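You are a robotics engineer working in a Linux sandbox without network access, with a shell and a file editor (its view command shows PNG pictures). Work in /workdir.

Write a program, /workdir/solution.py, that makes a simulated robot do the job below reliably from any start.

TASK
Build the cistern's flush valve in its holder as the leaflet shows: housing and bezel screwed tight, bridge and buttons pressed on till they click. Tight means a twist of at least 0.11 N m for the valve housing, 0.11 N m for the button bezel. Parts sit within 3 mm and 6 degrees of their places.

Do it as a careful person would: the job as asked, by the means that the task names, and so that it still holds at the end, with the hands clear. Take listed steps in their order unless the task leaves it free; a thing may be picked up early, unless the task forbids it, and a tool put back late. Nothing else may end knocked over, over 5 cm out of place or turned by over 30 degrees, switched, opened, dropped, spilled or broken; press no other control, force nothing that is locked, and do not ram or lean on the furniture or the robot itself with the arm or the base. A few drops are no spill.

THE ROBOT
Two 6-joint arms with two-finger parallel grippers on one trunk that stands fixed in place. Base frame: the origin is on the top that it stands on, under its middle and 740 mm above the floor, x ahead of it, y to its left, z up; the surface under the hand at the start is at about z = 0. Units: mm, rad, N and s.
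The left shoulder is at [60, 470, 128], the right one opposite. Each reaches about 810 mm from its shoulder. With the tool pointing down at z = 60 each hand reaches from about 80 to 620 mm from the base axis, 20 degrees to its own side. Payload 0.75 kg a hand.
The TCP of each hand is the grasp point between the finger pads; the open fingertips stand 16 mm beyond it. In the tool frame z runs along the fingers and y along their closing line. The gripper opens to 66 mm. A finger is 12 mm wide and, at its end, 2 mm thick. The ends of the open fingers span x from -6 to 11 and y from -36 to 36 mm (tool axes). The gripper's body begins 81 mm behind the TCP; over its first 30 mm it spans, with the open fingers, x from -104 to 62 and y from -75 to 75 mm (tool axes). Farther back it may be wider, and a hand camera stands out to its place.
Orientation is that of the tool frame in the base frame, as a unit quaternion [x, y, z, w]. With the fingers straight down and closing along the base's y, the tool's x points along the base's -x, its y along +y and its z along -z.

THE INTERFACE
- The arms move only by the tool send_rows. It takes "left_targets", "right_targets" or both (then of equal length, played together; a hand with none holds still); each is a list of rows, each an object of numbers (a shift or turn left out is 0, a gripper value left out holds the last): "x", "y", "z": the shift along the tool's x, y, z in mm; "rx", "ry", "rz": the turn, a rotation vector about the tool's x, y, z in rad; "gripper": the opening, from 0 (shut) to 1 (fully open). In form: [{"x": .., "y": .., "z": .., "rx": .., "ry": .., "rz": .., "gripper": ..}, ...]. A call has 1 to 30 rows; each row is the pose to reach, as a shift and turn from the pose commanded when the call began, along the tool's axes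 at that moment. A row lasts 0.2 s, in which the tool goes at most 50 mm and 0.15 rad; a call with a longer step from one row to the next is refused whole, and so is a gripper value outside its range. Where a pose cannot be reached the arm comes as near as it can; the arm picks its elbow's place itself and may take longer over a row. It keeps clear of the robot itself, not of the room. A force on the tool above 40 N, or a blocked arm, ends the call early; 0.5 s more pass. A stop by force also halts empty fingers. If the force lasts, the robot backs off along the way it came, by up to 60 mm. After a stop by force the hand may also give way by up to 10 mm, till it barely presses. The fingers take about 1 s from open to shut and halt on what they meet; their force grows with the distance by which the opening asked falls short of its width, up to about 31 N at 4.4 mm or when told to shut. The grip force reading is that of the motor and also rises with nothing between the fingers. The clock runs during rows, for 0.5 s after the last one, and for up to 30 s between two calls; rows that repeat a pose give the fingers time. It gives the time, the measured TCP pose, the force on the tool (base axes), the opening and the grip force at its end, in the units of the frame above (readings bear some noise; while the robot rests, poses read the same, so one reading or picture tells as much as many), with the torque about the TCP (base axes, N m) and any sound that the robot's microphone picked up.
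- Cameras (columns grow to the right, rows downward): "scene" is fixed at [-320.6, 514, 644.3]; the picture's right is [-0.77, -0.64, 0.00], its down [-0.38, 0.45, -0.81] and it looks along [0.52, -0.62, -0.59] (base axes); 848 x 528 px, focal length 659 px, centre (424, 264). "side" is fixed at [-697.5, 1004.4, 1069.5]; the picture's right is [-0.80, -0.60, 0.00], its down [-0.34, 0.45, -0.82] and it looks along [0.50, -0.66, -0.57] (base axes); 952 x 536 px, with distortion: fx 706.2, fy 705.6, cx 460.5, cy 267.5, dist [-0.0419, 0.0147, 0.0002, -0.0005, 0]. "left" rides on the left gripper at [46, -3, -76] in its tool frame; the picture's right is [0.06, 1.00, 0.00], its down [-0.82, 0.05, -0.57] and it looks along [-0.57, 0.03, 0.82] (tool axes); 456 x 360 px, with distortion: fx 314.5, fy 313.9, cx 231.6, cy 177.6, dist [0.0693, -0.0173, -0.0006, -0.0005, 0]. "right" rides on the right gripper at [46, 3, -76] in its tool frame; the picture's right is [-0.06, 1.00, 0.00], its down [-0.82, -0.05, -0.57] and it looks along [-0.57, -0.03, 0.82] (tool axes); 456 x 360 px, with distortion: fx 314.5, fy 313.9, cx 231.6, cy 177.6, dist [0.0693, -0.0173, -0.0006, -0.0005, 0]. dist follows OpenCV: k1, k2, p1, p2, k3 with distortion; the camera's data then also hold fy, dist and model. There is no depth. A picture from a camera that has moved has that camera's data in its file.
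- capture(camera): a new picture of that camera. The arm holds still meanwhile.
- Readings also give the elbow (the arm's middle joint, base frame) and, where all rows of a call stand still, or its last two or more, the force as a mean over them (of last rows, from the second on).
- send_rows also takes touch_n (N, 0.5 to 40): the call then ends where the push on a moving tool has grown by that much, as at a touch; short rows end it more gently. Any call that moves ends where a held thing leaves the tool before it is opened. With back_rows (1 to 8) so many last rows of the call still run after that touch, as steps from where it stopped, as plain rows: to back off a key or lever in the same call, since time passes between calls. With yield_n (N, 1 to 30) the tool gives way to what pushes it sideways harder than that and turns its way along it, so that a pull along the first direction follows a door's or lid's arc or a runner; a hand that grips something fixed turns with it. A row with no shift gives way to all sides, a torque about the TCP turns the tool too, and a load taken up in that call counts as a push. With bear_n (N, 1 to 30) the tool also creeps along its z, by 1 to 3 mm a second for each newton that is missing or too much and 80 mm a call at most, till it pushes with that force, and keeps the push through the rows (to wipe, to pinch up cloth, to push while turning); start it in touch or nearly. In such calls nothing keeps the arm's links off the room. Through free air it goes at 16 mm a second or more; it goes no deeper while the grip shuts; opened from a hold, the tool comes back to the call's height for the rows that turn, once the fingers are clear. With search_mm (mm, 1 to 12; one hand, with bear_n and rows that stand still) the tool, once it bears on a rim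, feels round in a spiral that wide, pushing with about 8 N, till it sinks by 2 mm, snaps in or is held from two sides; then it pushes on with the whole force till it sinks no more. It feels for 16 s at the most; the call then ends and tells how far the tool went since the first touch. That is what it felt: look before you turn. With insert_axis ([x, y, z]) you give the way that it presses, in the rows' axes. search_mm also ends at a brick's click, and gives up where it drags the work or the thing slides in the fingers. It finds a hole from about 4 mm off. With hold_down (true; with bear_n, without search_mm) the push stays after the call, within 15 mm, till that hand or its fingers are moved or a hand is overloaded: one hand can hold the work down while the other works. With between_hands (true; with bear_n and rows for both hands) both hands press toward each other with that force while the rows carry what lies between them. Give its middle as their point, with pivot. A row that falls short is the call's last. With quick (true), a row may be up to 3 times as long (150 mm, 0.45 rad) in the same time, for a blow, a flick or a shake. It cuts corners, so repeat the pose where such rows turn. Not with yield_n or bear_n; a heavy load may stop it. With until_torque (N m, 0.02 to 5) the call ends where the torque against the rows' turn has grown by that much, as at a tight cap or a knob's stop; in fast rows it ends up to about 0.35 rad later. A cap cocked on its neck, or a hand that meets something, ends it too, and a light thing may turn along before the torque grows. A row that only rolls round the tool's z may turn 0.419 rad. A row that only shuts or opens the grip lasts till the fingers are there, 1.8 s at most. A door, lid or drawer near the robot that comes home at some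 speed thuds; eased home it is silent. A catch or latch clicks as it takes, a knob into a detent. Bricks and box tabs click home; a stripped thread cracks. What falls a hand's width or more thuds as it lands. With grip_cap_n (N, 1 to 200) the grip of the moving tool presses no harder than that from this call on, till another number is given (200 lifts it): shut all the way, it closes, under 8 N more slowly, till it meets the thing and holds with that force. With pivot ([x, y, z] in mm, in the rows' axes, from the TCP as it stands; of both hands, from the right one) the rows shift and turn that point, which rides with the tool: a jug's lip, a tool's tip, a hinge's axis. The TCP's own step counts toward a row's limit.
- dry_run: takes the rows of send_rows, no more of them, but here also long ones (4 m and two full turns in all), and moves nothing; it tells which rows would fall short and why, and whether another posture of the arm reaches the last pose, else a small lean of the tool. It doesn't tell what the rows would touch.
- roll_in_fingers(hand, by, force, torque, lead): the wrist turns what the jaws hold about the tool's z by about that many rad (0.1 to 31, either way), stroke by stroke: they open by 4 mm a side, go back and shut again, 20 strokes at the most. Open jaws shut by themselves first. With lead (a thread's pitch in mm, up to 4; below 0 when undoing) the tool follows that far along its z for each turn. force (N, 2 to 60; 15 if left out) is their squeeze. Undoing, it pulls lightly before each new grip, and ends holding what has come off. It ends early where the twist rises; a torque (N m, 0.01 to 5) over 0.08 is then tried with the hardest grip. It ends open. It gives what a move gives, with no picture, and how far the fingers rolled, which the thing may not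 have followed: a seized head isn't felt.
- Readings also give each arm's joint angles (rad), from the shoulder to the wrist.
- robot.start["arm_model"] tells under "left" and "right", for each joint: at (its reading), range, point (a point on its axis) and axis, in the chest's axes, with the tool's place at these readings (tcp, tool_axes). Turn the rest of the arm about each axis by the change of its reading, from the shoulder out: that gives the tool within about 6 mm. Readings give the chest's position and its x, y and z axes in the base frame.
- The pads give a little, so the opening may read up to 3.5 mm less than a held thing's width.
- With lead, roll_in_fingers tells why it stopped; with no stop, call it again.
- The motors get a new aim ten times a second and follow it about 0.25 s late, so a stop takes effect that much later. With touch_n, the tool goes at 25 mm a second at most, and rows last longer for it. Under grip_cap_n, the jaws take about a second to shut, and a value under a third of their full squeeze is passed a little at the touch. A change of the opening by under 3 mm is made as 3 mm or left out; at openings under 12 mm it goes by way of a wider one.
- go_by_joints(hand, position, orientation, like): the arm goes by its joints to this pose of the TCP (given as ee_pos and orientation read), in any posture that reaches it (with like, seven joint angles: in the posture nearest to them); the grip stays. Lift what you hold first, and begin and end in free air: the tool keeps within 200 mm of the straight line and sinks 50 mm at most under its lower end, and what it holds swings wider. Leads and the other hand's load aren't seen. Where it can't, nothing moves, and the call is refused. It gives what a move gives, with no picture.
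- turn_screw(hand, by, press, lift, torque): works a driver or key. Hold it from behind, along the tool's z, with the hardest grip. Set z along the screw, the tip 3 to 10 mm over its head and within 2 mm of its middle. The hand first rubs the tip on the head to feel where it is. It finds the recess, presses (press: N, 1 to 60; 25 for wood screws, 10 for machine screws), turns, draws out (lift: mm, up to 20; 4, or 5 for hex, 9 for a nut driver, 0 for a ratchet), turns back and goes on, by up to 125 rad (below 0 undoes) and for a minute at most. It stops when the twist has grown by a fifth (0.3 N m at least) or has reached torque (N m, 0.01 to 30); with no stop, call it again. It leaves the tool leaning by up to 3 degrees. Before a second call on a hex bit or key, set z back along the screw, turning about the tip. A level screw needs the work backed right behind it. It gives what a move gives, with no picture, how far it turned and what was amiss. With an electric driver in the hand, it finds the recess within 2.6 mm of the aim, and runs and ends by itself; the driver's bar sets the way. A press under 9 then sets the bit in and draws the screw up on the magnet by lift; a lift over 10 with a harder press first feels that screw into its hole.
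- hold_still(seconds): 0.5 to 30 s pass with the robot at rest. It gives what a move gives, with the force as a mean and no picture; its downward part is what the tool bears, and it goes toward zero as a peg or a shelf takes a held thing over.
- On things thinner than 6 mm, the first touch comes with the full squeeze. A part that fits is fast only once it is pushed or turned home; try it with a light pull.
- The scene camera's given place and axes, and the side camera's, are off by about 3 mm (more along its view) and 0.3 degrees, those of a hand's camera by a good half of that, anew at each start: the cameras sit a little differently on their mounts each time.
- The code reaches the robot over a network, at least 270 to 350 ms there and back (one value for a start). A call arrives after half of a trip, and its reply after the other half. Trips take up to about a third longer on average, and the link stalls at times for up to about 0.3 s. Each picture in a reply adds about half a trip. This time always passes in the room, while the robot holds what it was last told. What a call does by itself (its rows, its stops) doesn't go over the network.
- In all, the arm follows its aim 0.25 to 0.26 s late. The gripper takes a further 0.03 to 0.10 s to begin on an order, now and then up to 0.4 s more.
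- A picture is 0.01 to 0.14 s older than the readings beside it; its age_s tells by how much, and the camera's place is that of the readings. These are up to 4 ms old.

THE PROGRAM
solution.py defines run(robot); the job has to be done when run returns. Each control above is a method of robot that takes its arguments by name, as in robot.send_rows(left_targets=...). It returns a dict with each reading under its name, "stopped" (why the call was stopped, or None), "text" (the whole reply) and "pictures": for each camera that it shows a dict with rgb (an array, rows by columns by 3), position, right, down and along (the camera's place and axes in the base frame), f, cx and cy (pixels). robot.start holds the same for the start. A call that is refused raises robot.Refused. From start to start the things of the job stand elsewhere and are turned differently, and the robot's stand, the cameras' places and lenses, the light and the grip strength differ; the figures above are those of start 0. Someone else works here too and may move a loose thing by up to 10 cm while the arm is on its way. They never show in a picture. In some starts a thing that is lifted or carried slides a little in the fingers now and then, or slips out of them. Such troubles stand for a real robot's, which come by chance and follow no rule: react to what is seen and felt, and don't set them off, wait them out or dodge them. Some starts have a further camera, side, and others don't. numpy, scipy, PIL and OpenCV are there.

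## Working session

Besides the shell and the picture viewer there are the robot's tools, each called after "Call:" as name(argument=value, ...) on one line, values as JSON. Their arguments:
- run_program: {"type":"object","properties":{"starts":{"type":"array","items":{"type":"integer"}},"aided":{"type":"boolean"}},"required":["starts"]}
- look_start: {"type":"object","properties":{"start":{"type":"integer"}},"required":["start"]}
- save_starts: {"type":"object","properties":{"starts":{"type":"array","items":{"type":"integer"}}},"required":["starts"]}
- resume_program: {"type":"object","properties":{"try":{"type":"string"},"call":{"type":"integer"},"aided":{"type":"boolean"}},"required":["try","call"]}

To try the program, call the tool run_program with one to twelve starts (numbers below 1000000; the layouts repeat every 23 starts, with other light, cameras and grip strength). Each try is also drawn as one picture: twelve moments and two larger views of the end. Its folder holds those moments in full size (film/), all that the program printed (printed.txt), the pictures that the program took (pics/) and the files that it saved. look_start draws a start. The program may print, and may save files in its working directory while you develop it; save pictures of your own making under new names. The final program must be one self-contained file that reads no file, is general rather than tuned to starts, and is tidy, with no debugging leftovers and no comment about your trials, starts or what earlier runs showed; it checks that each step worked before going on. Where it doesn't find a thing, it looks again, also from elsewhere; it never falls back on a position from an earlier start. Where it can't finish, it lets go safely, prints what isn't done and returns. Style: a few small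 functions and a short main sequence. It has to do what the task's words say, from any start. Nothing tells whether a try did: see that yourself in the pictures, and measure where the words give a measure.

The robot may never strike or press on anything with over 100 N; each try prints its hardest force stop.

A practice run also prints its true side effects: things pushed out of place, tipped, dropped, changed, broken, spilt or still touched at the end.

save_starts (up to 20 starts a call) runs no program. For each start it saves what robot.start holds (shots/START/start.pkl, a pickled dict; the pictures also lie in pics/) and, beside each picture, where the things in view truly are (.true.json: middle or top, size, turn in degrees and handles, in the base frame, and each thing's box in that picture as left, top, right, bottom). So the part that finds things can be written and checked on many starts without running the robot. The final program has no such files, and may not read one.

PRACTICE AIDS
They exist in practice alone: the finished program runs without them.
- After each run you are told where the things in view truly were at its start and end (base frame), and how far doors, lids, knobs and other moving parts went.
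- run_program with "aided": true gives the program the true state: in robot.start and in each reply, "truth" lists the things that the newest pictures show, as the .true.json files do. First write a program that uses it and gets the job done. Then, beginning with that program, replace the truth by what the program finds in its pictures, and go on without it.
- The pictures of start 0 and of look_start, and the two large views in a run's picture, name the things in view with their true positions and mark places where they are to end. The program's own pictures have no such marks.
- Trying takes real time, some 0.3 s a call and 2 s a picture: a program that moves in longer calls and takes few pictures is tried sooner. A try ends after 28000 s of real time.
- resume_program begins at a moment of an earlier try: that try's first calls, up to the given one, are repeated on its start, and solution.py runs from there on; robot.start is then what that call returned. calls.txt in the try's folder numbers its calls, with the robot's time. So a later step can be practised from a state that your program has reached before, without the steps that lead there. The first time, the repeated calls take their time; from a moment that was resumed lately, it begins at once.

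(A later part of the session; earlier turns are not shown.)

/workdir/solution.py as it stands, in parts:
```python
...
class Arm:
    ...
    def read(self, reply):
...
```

Call:
run_program(starts=[253,254,255,256,257,258,259,260,261,262,263,264])

```text
start 253: the program ran to its end; ended at 1398 s after 1172 calls; force stops 0; side effects: none; picture: runs/050_start253/film.png
truly, at the start (base frame, mm): rubber seal middle [89.0, 183.0, 9.0], turned -86.0 degrees; valve piston middle [-16.0, 140.0, 44.0], turned -103.0 degrees; overflow tube middle [170.0, -242.0, 63.0], turned -90.0 degrees; float middle [198.0, 109.0, 18.0], turned -89.0 degrees; stop collar middle [167.0, 282.0, 7.0], turned -62.0 degrees; push rod middle [170.0, -152.0, 30.0], turned -90.0 degrees; push rod middle [170.0, -192.0, 30.0], turned -90.0 degrees; valve housing middle [76.0, 263.0, 55.0], turned -92.0 degrees; valve bridge middle [71.0, -193.0, 17.0], turned -82.0 degrees; button bezel middle [244.0, -350.0, 22.0], turned -86.0 degrees; large flush button middle [-42.0, -236.0, 11.0], turned -56.0 degrees; small flush button middle [163.0, -386.0, 11.0], turned -129.0 degrees; leaflet middle [451.0, 127.0, 133.0], turned -74.0 degrees; valve outlet middle [130.0, -5.0, 81.0], turned -90.0 degrees
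truly, at the end (base frame, mm): rubber seal middle [131.0, 0.0, 47.0], turned -32.0 degrees; valve piston middle [131.0, -1.0, 100.0], turned -60.0 degrees; overflow tube middle [129.0, -55.0, 93.0], turned -63.0 degrees; float middle [133.0, 51.0, 96.0], turned -108.0 degrees; stop collar middle [133.0, 51.0, 121.0], turned -94.0 degrees; push rod middle [131.0, -11.0, 174.0], turned -81.0 degrees; push rod middle [131.0, 9.0, 174.0], turned -81.0 degrees; valve housing middle [131.0, -1.0, 93.0], turned -89.0 degrees; valve bridge middle [131.0, -6.0, 157.0], turned -93.0 degrees; button bezel middle [131.0, -1.0, 184.0], turned -28.0 degrees; large flush button middle [131.0, -10.0, 207.0], turned -94.0 degrees; small flush button middle [132.0, 11.0, 207.0], turned -94.0 degrees; leaflet middle [451.0, 127.0, 133.0], turned -74.0 degrees; valve outlet middle [131.0, -6.0, 81.0], turned -92.0 degrees
The flush valve is built.

start 254: the program ran to its end; ended at 1130 s after 713 calls; force stops 0; side effects: none; picture: runs/050_start254/film.png
truly, at the start (base frame, mm): rubber seal middle [233.0, 150.0, 9.0], turned -77.0 degrees; valve piston middle [30.0, 156.0, 44.0], turned -74.0 degrees; overflow tube middle [170.0, -242.0, 63.0], turned -90.0 degrees; float middle [130.0, 194.0, 18.0], turned -121.0 degrees; stop collar middle [147.0, 324.0, 7.0], turned -56.0 degrees; push rod middle [170.0, -152.0, 30.0], turned -90.0 degrees; push rod middle [170.0, -192.0, 30.0], turned -90.0 degrees; valve housing middle [17.0, 285.0, 55.0], turned -76.0 degrees; valve bridge middle [36.0, -161.0, 17.0], turned -72.0 degrees; button bezel middle [134.0, -332.0, 22.0], turned -101.0 degrees; large flush button middle [-20.0, -277.0, 11.0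], turned -113.0 degrees; small flush button middle [90.0, -267.0, 11.0], turned -69.0 degrees; leaflet middle [393.0, -124.0, 133.0], turned -102.0 degrees; valve outlet middle [130.0, -5.0, 81.0], turned -90.0 degrees
truly, at the end (base frame, mm): rubber seal middle [131.0, 0.0, 47.0], turned -67.0 degrees; valve piston middle [131.0, -1.0, 100.0], turned -62.0 degrees; overflow tube middle [128.0, -54.0, 93.0], turned -64.0 degrees; float middle [134.0, 51.0, 96.0], turned -139.0 degrees; stop collar middle [134.0, 51.0, 121.0], turned -73.0 degrees; push rod middle [132.0, 9.0, 174.0], turned -82.0 degrees; push rod middle [130.0, -11.0, 174.0], turned -82.0 degrees; valve housing middle [131.0, -1.0, 93.0], turned -49.0 degrees; valve bridge middle [131.0, -5.0, 157.0], turned -93.0 degrees; button bezel middle [131.0, -1.0, 184.0], turned -71.0 degrees; large flush button middle [130.0, -10.0, 207.0], turned -93.0 degrees; small flush button middle [132.0, 11.0, 207.0], turned -95.0 degrees; leaflet middle [393.0, -124.0, 133.0], turned -102.0 degrees; valve outlet middle [131.0, -6.0, 81.0], turned -93.0 degrees
The flush valve is built.

start 255: the program ran to its end; ended at 1373 s after 1150 calls; force stops 0; side effects: none; picture: runs/050_start255/film.png
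truly, at the start (base frame, mm): rubber seal middle [117.0, 111.0, 9.0], turned -64.0 degrees; valve piston middle [18.0, 129.0, 44.0], turned -98.0 degrees; overflow tube middle [170.0, -242.0, 63.0], turned -90.0 degrees; float middle [144.0, 185.0, 18.0], turned -92.0 degrees; stop collar middle [178.0, 363.0, 7.0], turned -96.0 degrees; push rod middle [170.0, -152.0, 30.0], turned -90.0 degrees; push rod middle [170.0, -192.0, 30.0], turned -90.0 degrees; valve housing middle [99.0, 257.0, 55.0], turned -81.0 degrees; valve bridge middle [56.0, -170.0, 17.0], turned -89.0 degrees; button bezel middle [228.0, -311.0, 22.0], turned -52.0 degrees; large flush button middle [29.0, -281.0, 11.0], turned -76.0 degrees; small flush button middle [45.0, -348.0, 11.0], turned -128.0 degrees; leaflet middle [356.0, 2.0, 133.0], turned -93.0 degrees; valve outlet middle [130.0, -6.0, 81.0], turned -90.0 degrees
truly, at the end (base frame, mm): rubber seal middle [131.0, 0.0, 47.0], turned -55.0 degrees; valve piston middle [131.0, -1.0, 100.0], turned -117.0 degrees; overflow tube middle [128.0, -54.0, 93.0], turned -63.0 degrees; float middle [134.0, 51.0, 96.0], turned -119.0 degrees; stop collar middle [134.0, 51.0, 121.0], turned -148.0 degrees; push rod middle [131.0, -10.0, 174.0], turned -82.0 degrees; push rod middle [132.0, 9.0, 174.0], turned -82.0 degrees; valve housing middle [131.0, 0.0, 93.0], turned -84.0 degrees; valve bridge middle [131.0, -5.0, 157.0], turned -93.0 degrees; button bezel middle [131.0, 0.0, 184.0], turned -25.0 degrees; large flush button middle [131.0, -10.0, 207.0], turned -93.0 degrees; small flush button middle [132.0, 12.0, 207.0], turned -95.0 degrees; valve outlet middle [131.0, -6.0, 81.0], turned -93.0 degrees; leaflet middle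 [356.0, 2.0, 133.0], turned -93.0 degrees
Fitting the seal: the seal is not where it was.
The flush valve is built.

start 256: the program ran to its end; ended at 1226 s after 781 calls; force stops 0; side effects: none; picture: runs/050_start256/film.png
truly, at the start (base frame, mm): rubber seal middle [20.0, -114.0, 9.0], turned 116.0 degrees; valve piston middle [196.0, -139.0, 44.0], turned 86.0 degrees; overflow tube middle [130.0, 242.0, 63.0], turned 90.0 degrees; float middle [135.0, -258.0, 18.0], turned 62.0 degrees; push rod middle [130.0, 152.0, 30.0], turned 90.0 degrees; push rod middle [130.0, 192.0, 30.0], turned 90.0 degrees; valve housing middle [266.0, -284.0, 55.0], turned 123.0 degrees; valve bridge middle [315.0, 175.0, 17.0], turned 106.0 degrees; button bezel middle [54.0, 318.0, 22.0], turned 121.0 degrees; large flush button middle [209.0, 181.0, 11.0], turned 134.0 degrees; small flush button middle [251.0, 361.0, 11.0], turned 46.0 degrees; valve outlet middle [170.0, 5.0, 81.0], turned 90.0 degrees
truly, at the end (base frame, mm): rubber seal middle [170.0, 0.0, 47.0], turned 144.0 degrees; valve piston middle [171.0, 1.0, 100.0], turned 83.0 degrees; overflow tube middle [173.0, 55.0, 93.0], turned 73.0 degrees; float middle [169.0, -51.0, 96.0], turned 66.0 degrees; stop collar middle [169.0, -52.0, 121.0], turned 113.0 degrees; push rod middle [170.0, -10.0, 174.0], turned 122.0 degrees; push rod middle [171.0, 11.0, 174.0], turned 77.0 degrees; valve housing middle [170.0, 1.0, 93.0], turned 154.0 degrees; valve bridge middle [171.0, 5.0, 157.0], turned 88.0 degrees; button bezel middle [170.0, 1.0, 184.0], turned 140.0 degrees; large flush button middle [171.0, 10.0, 207.0], turned 88.0 degrees; small flush button middle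 [170.0, -12.0, 207.0], turned 89.0 degrees; valve outlet middle [171.0, 6.0, 81.0], turned 88.0 degrees
Fitting the seal: the seal is not where it was.
Fitting the bridge: the bridge has slipped out of the fingers.
The flush valve is built.

start 257: the program ran to its end; ended at 1230 s after 824 calls; force stops 0; side effects: none; picture: runs/050_start257/film.png
truly, at the start (base frame, mm): rubber seal middle [216.0, 82.0, 9.0], turned -86.0 degrees; valve piston middle [80.0, 131.0, 44.0], turned -71.0 degrees; overflow tube middle [170.0, -242.0, 63.0], turned -90.0 degrees; float middle [209.0, 143.0, 18.0], turned -89.0 degrees; stop collar middle [228.0, 271.0, 7.0], turned -85.0 degrees; push rod middle [170.0, -152.0, 30.0], turned -90.0 degrees; push rod middle [170.0, -192.0, 30.0], turned -90.0 degrees; valve housing middle [11.0, 305.0, 55.0], turned -123.0 degrees; valve bridge middle [27.0, -138.0, 17.0], turned -83.0 degrees; button bezel middle [207.0, -362.0, 22.0], turned -60.0 degrees; large flush button middle [41.0, -254.0, 11.0], turned -57.0 degrees; small flush button middle [-12.0, -329.0, 11.0], turned -112.0 degrees; leaflet middle [381.0, -64.0, 133.0], turned -97.0 degrees; valve outlet middle [130.0, -5.0, 81.0], turned -90.0 degrees
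truly, at the end (base frame, mm): rubber seal middle [130.0, 0.0, 47.0], turned -39.0 degrees; valve piston middle [130.0, -1.0, 100.0], turned -72.0 degrees; overflow tube middle [129.0, -55.0, 93.0], turned -62.0 degrees; float middle [131.0, 51.0, 96.0], turned -107.0 degrees; stop collar middle [132.0, 52.0, 121.0], turned -88.0 degrees; push rod middle [131.0, 10.0, 174.0], turned -81.0 degrees; push rod middle [130.0, -10.0, 174.0], turned -80.0 degrees; valve housing middle [131.0, 0.0, 93.0], turned -109.0 degrees; valve bridge middle [130.0, -5.0, 157.0], turned -92.0 degrees; button bezel middle [131.0, 0.0, 184.0], turned -31.0 degrees; large flush button middle [130.0, -10.0, 207.0], turned -92.0 degrees; small flush button middle [131.0, 12.0, 207.0], turned -92.0 degrees; leaflet middle [381.0, -64.0, 133.0], turned -97.0 degrees; valve outlet middle [130.0, -6.0, 81.0], turned -91.0 degrees
The flush valve is built.

start 258: the program ran to its end; ended at 1165 s after 725 calls; force stops 0; side effects: none; picture: runs/050_start258/film.png
truly, at the start (base frame, mm): rubber seal middle [252.0, 48.0, 9.0], turned -117.0 degrees; valve piston middle [49.0, 178.0, 44.0], turned -79.0 degrees; overflow tube middle [170.0, -242.0, 63.0], turned -90.0 degrees; float middle [129.0, 125.0, 18.0], turned -70.0 degrees; stop collar middle [92.0, 350.0, 7.0], turned -60.0 degrees; push rod middle [170.0, -152.0, 30.0], turned -90.0 degrees; push rod middle [170.0, -192.0, 30.0], turned -90.0 degrees; valve housing middle [-18.0, 248.0, 55.0], turned -89.0 degrees; valve bridge middle [70.0, -159.0, 17.0], turned -75.0 degrees; button bezel middle [295.0, -336.0, 22.0], turned -99.0 degrees; large flush button middle [142.0, -320.0, 11.0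], turned -82.0 degrees; small flush button middle [68.0, -300.0, 11.0], turned -122.0 degrees; leaflet middle [466.0, 29.0, 133.0], turned -85.0 degrees; valve outlet middle [130.0, -6.0, 81.0], turned -90.0 degrees
truly, at the end (base frame, mm): rubber seal middle [130.0, 0.0, 47.0], turned -125.0 degrees; valve piston middle [130.0, -1.0, 100.0], turned -67.0 degrees; overflow tube middle [128.0, -54.0, 93.0], turned -63.0 degrees; float middle [133.0, 51.0, 96.0], turned -117.0 degrees; stop collar middle [133.0, 51.0, 121.0], turned -76.0 degrees; push rod middle [130.0, -11.0, 174.0], turned -82.0 degrees; push rod middle [131.0, 9.0, 174.0], turned -82.0 degrees; valve housing middle [131.0, -1.0, 93.0], turned -59.0 degrees; valve bridge middle [130.0, -6.0, 157.0], turned -94.0 degrees; button bezel middle [131.0, -1.0, 184.0], turned -24.0 degrees; large flush button middle [130.0, -10.0, 207.0], turned -94.0 degrees; small flush button middle [131.0, 11.0, 207.0], turned -93.0 degrees; valve outlet middle [130.0, -6.0, 81.0], turned -93.0 degrees
Fitting the housing: the housing is not where it was.
The flush valve is built.

start 259: the program ran to its end; ended at 1177 s after 748 calls; force stops 0; side effects: none; picture: runs/050_start259/film.png
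truly, at the start (base frame, mm): rubber seal middle [101.0, -121.0, 9.0], turned 114.0 degrees; valve piston middle [212.0, -102.0, 44.0], turned 73.0 degrees; overflow tube middle [130.0, 242.0, 63.0], turned 90.0 degrees; float middle [203.0, -228.0, 18.0], turned 107.0 degrees; stop collar middle [26.0, -321.0, 7.0], turned 107.0 degrees; push rod middle [130.0, 152.0, 30.0], turned 90.0 degrees; push rod middle [130.0, 192.0, 30.0], turned 90.0 degrees; valve housing middle [292.0, -272.0, 55.0], turned 70.0 degrees; valve bridge middle [270.0, 109.0, 17.0], turned 93.0 degrees; button bezel middle [162.0, 335.0, 22.0], turned 64.0 degrees; large flush button middle [318.0, 229.0, 11.0], turned 129.0 degrees; small flush button middle [325.0, 291.0, 11.0], turned 93.0 degrees; valve outlet middle [170.0, 5.0, 81.0], turned 90.0 degrees
truly, at the end (base frame, mm): rubber seal middle [170.0, 1.0, 47.0], turned 80.0 degrees; valve piston middle [170.0, 1.0, 100.0], turned 56.0 degrees; overflow tube middle [172.0, 55.0, 93.0], turned 73.0 degrees; float middle [168.0, -51.0, 96.0], turned 133.0 degrees; stop collar middle [167.0, -50.0, 121.0], turned 88.0 degrees; push rod middle [170.0, -9.0, 174.0], turned 121.0 degrees; push rod middle [170.0, 11.0, 174.0], turned 76.0 degrees; valve housing middle [170.0, 1.0, 93.0], turned 98.0 degrees; valve bridge middle [170.0, 6.0, 157.0], turned 87.0 degrees; button bezel middle [170.0, 1.0, 184.0], turned 52.0 degrees; large flush button middle [170.0, 10.0, 207.0], turned 90.0 degrees; small flush button middle [169.0, -11.0, 207.0], turned 90.0 degrees; valve outlet middle [170.0, 7.0, 81.0], turned 87.0 degrees
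The flush valve is built.

start 260: the program ran to its end; ended at 1414 s after 1399 calls; force stops 0; side effects: none; picture: runs/050_start260/film.png
truly, at the start (base frame, mm): rubber seal middle [61.0, 111.0, 9.0], turned -87.0 degrees; valve piston middle [26.0, 204.0, 44.0], turned -63.0 degrees; overflow tube middle [170.0, -242.0, 63.0], turned -90.0 degrees; float middle [165.0, 188.0, 18.0], turned -124.0 degrees; stop collar middle [239.0, 278.0, 7.0], turned -109.0 degrees; push rod middle [170.0, -152.0, 30.0], turned -90.0 degrees; push rod middle [170.0, -192.0, 30.0], turned -90.0 degrees; valve housing middle [29.0, 318.0, 55.0], turned -60.0 degrees; valve bridge middle [-17.0, -131.0, 17.0], turned -84.0 degrees; button bezel middle [282.0, -285.0, 22.0], turned -98.0 degrees; large flush button middle [71.0, -307.0, 11.0], turned -49.0 degrees; small flush button middle [180.0, -378.0, 11.0], turned -87.0 degrees; leaflet middle [380.0, 4.0, 133.0], turned -102.0 degrees; valve outlet middle [130.0, -6.0, 81.0], turned -90.0 degrees
truly, at the end (base frame, mm): rubber seal middle [131.0, 0.0, 47.0], turned -82.0 degrees; valve piston middle [132.0, 0.0, 100.0], turned -52.0 degrees; overflow tube middle [128.0, -54.0, 93.0], turned -65.0 degrees; float middle [134.0, 51.0, 96.0], turned -143.0 degrees; stop collar middle [135.0, 51.0, 121.0], turned -112.0 degrees; push rod middle [130.0, -11.0, 174.0], turned -83.0 degrees; push rod middle [132.0, 10.0, 174.0], turned -83.0 degrees; valve housing middle [131.0, -1.0, 93.0], turned -33.0 degrees; valve bridge middle [131.0, -5.0, 157.0], turned -94.0 degrees; button bezel middle [131.0, -1.0, 184.0], turned -27.0 degrees; large flush button middle [130.0, -10.0, 207.0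], turned -93.0 degrees; small flush button middle [132.0, 11.0, 207.0], turned -94.0 degrees; valve outlet middle [131.0, -6.0, 81.0], turned -94.0 degrees; leaflet middle [380.0, 4.0, 133.0], turned -102.0 degrees
The flush valve is built.

start 261: the program ran to its end; ended at 1145 s after 723 calls; force stops 0; side effects: none; picture: runs/050_start261/film.png
truly, at the start (base frame, mm): rubber seal middle [119.0, 197.0, 9.0], turned -62.0 degrees; valve piston middle [44.0, 104.0, 44.0], turned -86.0 degrees; overflow tube middle [170.0, -192.0, 63.0], turned -90.0 degrees; float middle [102.0, 275.0, 18.0], turned -112.0 degrees; stop collar middle [276.0, 394.0, 7.0], turned -93.0 degrees; push rod middle [170.0, -102.0, 30.0], turned -90.0 degrees; push rod middle [170.0, -142.0, 30.0], turned -90.0 degrees; valve housing middle [-20.0, 196.0, 55.0], turned -126.0 degrees; valve bridge middle [64.0, -149.0, 17.0], turned -85.0 degrees; button bezel middle [199.0, -266.0, 22.0], turned -83.0 degrees; large flush button middle [-39.0, -164.0, 11.0], turned -77.0 degrees; small flush button middle [26.0, -272.0, 11.0], turned -88.0 degrees; leaflet middle [383.0, -73.0, 133.0], turned -80.0 degrees; valve outlet middle [130.0, 45.0, 81.0], turned -90.0 degrees
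truly, at the end (base frame, mm): rubber seal middle [131.0, 51.0, 47.0], turned -82.0 degrees; valve piston middle [131.0, 50.0, 100.0], turned -120.0 degrees; overflow tube middle [128.0, -3.0, 93.0], turned -80.0 degrees; float middle [134.0, 102.0, 96.0], turned -128.0 degrees; stop collar middle [134.0, 102.0, 121.0], turned -153.0 degrees; push rod middle [130.0, 41.0, 174.0], turned -83.0 degrees; push rod middle [132.0, 61.0, 174.0], turned -83.0 degrees; valve housing middle [131.0, 50.0, 93.0], turned -108.0 degrees; valve bridge middle [131.0, 46.0, 157.0], turned -94.0 degrees; button bezel middle [131.0, 50.0, 184.0], turned -69.0 degrees; large flush button middle [130.0, 41.0, 207.0], turned -93.0 degrees; small flush button middle [132.0, 63.0, 207.0], turned -92.0 degrees; valve outlet middle [131.0, 45.0, 81.0], turned -93.0 degrees; leaflet middle [383.0, -73.0, 133.0], turned -80.0 degrees
The flush valve is built.

start 262: the program ran to its end; ended at 1298 s after 998 calls; force stops 0; side effects: none; picture: runs/050_start262/film.png
truly, at the start (base frame, mm): rubber seal middle [209.0, 119.0, 9.0], turned -118.0 degrees; valve piston middle [-28.0, 95.0, 44.0], turned -115.0 degrees; overflow tube middle [170.0, -242.0, 63.0], turned -90.0 degrees; float middle [221.0, 240.0, 18.0], turned -122.0 degrees; stop collar middle [233.0, 363.0, 7.0], turned -53.0 degrees; push rod middle [170.0, -152.0, 30.0], turned -90.0 degrees; push rod middle [170.0, -192.0, 30.0], turned -90.0 degrees; valve housing middle [14.0, 264.0, 55.0], turned -87.0 degrees; valve bridge middle [24.0, -170.0, 17.0], turned -59.0 degrees; button bezel middle [190.0, -349.0, 22.0], turned -79.0 degrees; large flush button middle [-10.0, -285.0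, 11.0], turned -110.0 degrees; small flush button middle [81.0, -329.0, 11.0], turned -105.0 degrees; leaflet middle [395.0, -58.0, 133.0], turned -101.0 degrees; valve outlet middle [130.0, -6.0, 81.0], turned -90.0 degrees
truly, at the end (base frame, mm): rubber seal middle [131.0, 0.0, 47.0], turned -104.0 degrees; valve piston middle [131.0, -1.0, 100.0], turned 31.0 degrees; overflow tube middle [129.0, -54.0, 93.0], turned -63.0 degrees; float middle [134.0, 51.0, 96.0], turned -161.0 degrees; stop collar middle [134.0, 51.0, 121.0], turned -55.0 degrees; push rod middle [130.0, -11.0, 174.0], turned -88.0 degrees; push rod middle [132.0, 9.0, 174.0], turned -80.0 degrees; valve housing middle [131.0, -1.0, 93.0], turned -72.0 degrees; valve bridge middle [131.0, -5.0, 157.0], turned -93.0 degrees; button bezel middle [131.0, -1.0, 184.0], turned -32.0 degrees; large flush button middle [130.0, -10.0, 207.0], turned -94.0 degrees; small flush button middle [132.0, 12.0, 207.0], turned -95.0 degrees; leaflet middle [395.0, -58.0, 133.0], turned -101.0 degrees; valve outlet middle [131.0, -6.0, 81.0], turned -93.0 degrees
The flush valve is built.

start 263: the program ran to its end; ended at 1535 s after 1363 calls; force stops 0; side effects: none; picture: runs/050_start263/film.png
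truly, at the start (base frame, mm): rubber seal middle [217.0, -239.0, 9.0], turned 96.0 degrees; valve piston middle [297.0, -185.0, 44.0], turned 88.0 degrees; overflow tube middle [130.0, 142.0, 63.0], turned 90.0 degrees; float middle [132.0, -270.0, 18.0], turned 120.0 degrees; stop collar middle [192.0, -372.0, 7.0], turned 67.0 degrees; push rod middle [130.0, 52.0, 30.0], turned 90.0 degrees; push rod middle [130.0, 92.0, 30.0], turned 90.0 degrees; valve housing middle [267.0, -392.0, 55.0], turned 112.0 degrees; valve bridge middle [302.0, 100.0, 17.0], turned 89.0 degrees; button bezel middle [35.0, 259.0, 22.0], turned 72.0 degrees; large flush button middle [177.0, 228.0, 11.0], turned 92.0 degrees; small flush button middle [252.0, 193.0, 11.0], turned 100.0 degrees; valve outlet middle [170.0, -95.0, 81.0], turned 90.0 degrees
truly, at the end (base frame, mm): rubber seal middle [169.0, -100.0, 47.0], turned 63.0 degrees; valve piston middle [169.0, -100.0, 100.0], turned 114.0 degrees; overflow tube middle [172.0, -46.0, 93.0], turned 71.0 degrees; float middle [166.0, -151.0, 96.0], turned 132.0 degrees; stop collar middle [166.0, -151.0, 121.0], turned 122.0 degrees; push rod middle [168.0, -110.0, 174.0], turned 75.0 degrees; push rod middle [169.0, -90.0, 174.0], turned 30.0 degrees; valve housing middle [169.0, -100.0, 93.0], turned 175.0 degrees; valve bridge middle [169.0, -95.0, 157.0], turned 86.0 degrees; button bezel middle [169.0, -100.0, 184.0], turned 101.0 degrees; large flush button middle [169.0, -91.0, 207.0], turned 87.0 degrees; small flush button middle [168.0, -112.0, 207.0], turned 87.0 degrees; valve outlet middle [169.0, -94.0, 81.0], turned 86.0 degrees
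Fitting the seal: the seal is not where it was.
The flush valve is built.

start 264: the program ran to its end; ended at 1148 s after 718 calls; force stops 0; side effects: none; picture: runs/050_start264/film.png
truly, at the start (base frame, mm): rubber seal middle [157.0, 136.0, 9.0], turned -61.0 degrees; valve piston middle [-26.0, 127.0, 44.0], turned -90.0 degrees; overflow tube middle [170.0, -242.0, 63.0], turned -90.0 degrees; float middle [262.0, 220.0, 18.0], turned -65.0 degrees; stop collar middle [185.0, 223.0, 7.0], turned -129.0 degrees; push rod middle [170.0, -152.0, 30.0], turned -90.0 degrees; push rod middle [170.0, -192.0, 30.0], turned -90.0 degrees; valve housing middle [31.0, 264.0, 55.0], turned -101.0 degrees; valve bridge middle [33.0, -163.0, 17.0], turned -65.0 degrees; button bezel middle [278.0, -307.0, 22.0], turned -125.0 degrees; large flush button middle [20.0, -297.0, 11.0], turned -61.0 degrees; small flush button middle [91.0, -326.0, 11.0], turned -92.0 degrees; leaflet middle [473.0, 111.0, 133.0], turned -93.0 degrees; valve outlet middle [130.0, -6.0, 81.0], turned -90.0 degrees
truly, at the end (base frame, mm): rubber seal middle [131.0, -1.0, 47.0], turned -42.0 degrees; valve piston middle [130.0, -1.0, 100.0], turned -47.0 degrees; overflow tube middle [128.0, -54.0, 93.0], turned -63.0 degrees; float middle [134.0, 50.0, 96.0], turned -99.0 degrees; stop collar middle [133.0, 50.0, 121.0], turned -161.0 degrees; push rod middle [130.0, -11.0, 174.0], turned -82.0 degrees; push rod middle [131.0, 9.0, 174.0], turned -84.0 degrees; valve housing middle [131.0, -1.0, 93.0], turned -84.0 degrees; valve bridge middle [130.0, -6.0, 157.0], turned -93.0 degrees; button bezel middle [131.0, -1.0, 184.0], turned -51.0 degrees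; large flush button middle [130.0, -10.0, 207.0], turned -93.0 degrees; small flush button middle [131.0, 11.0, 207.0], turned -94.0 degrees; leaflet middle [473.0, 111.0, 133.0], turned -93.0 degrees; valve outlet middle [130.0, -7.0, 81.0], turned -93.0 degrees
The flush valve is built.
```

```bash
cd /workdir; cmp solution.py dev/final_050.py && cmp solution.py runs/050_start264/solution.py && echo same; grep -n -i -E "open\(|pickle|np\.load|/workdir|truth|imwrite|start ?[0-9]|trial|earlier run|debug" solution.py; grep -n "print(" solution.py; grep -n "#" solution.py | grep -v -- "-----" | cut -c1-150; awk 'length>120' solution.py | wc -l
```

```text
same
1423:            print(f'Fitting the {step.name}: {trouble}.')
1456:    print(f"Not done: {', '.join(undone)}." if undone else 'The flush valve is built.')
185:# Pictures are balanced on the table's colour. Of the coloured parts: the range of hue and the least chroma.
429:ELBOW_ROOM = 660  # to either side of the holder, as a wall may stand at the table's end
949:    pressed: tuple = None                    # where the fingertips press it: x, z and their opening
950:    middle: float = 0                        # where along its x it is held
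951:    turns: tuple = tuple(range(0, 360, 15))  # how the hand may be turned on it, in degrees
952:    flat: tuple = None                       # the width and middle of a grip on a button's flat side
953:    berth: float = 0                         # how far along x it keeps from its neighbour on the way down
954:    skew: float = 0                          # how far the closing fingers turn it, in degrees
955:    shift: float = 0                         # where along its y it is held
956:    pitch: float = 0                         # how far from its top towards its x the hand comes at it
957:    squeeze: float = FULL_GRIP               # the most that the fingers may squeeze it with
958:    spot: np.ndarray = None                  # a place on the table to go to instead of the outlet
959:    dragged: bool = False                    # whether it is dragged over the table instead of lifted
1226:        arm.line(pose(z=2 if step.joint == 'snug' else 8) @ arm.tool.place)  # a snug part would lift the outlet
0
```

View /workdir/runs/050_start256/film.png

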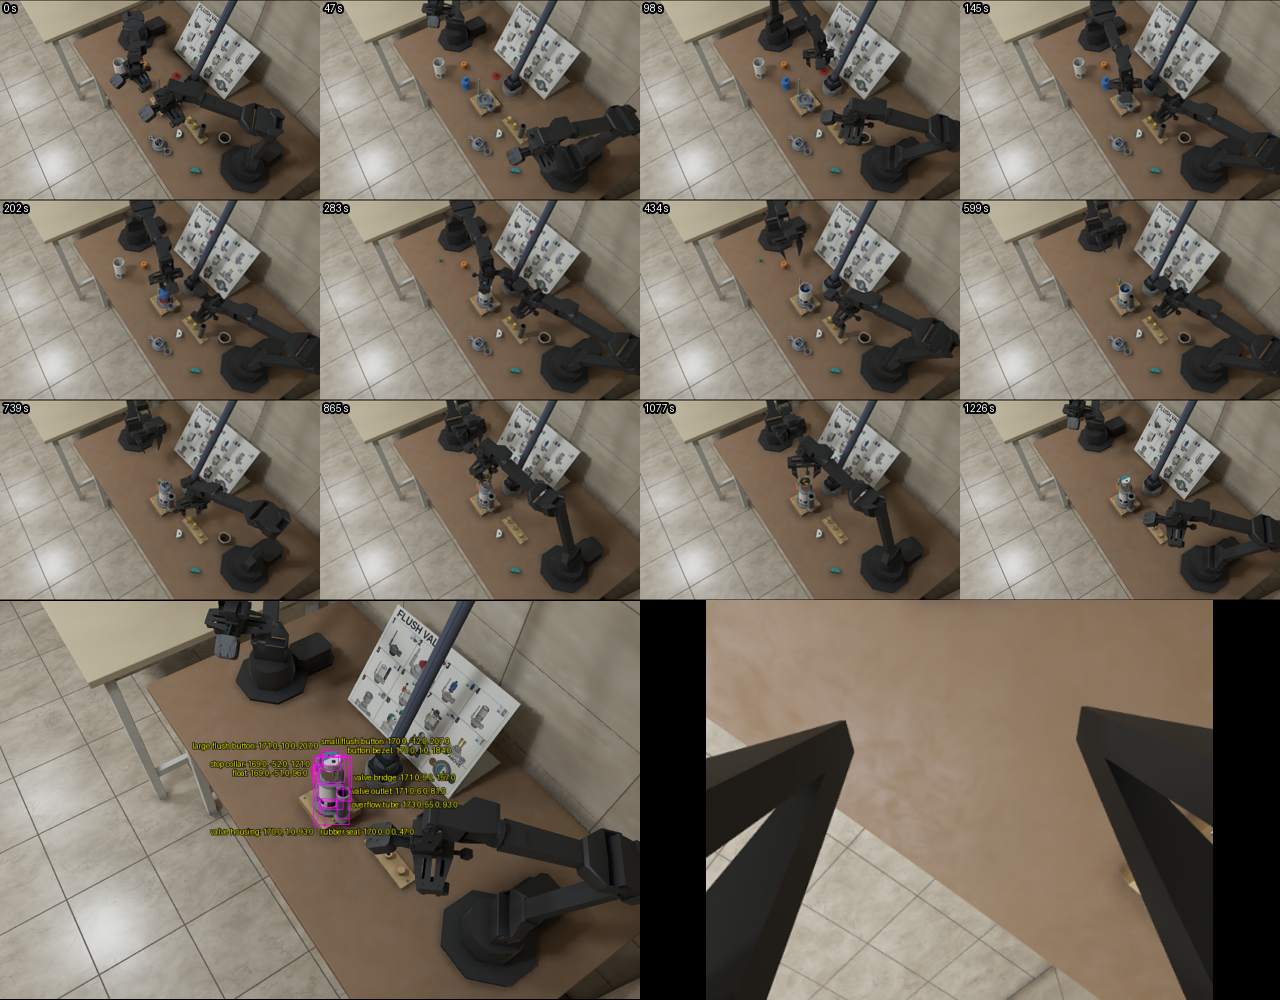

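```bash
cd /workdir && cmp solution.py dev/final_050.py && echo same && wc -l solution.py && python3 -c "import ast;ast.parse(open('solution.py').read());print('ok')" && grep -nE "open\(|pickle|imread|imwrite|np\.load|np\.save|truth" solution.py | head
```

```text
same
1456 solution.py
ok
```

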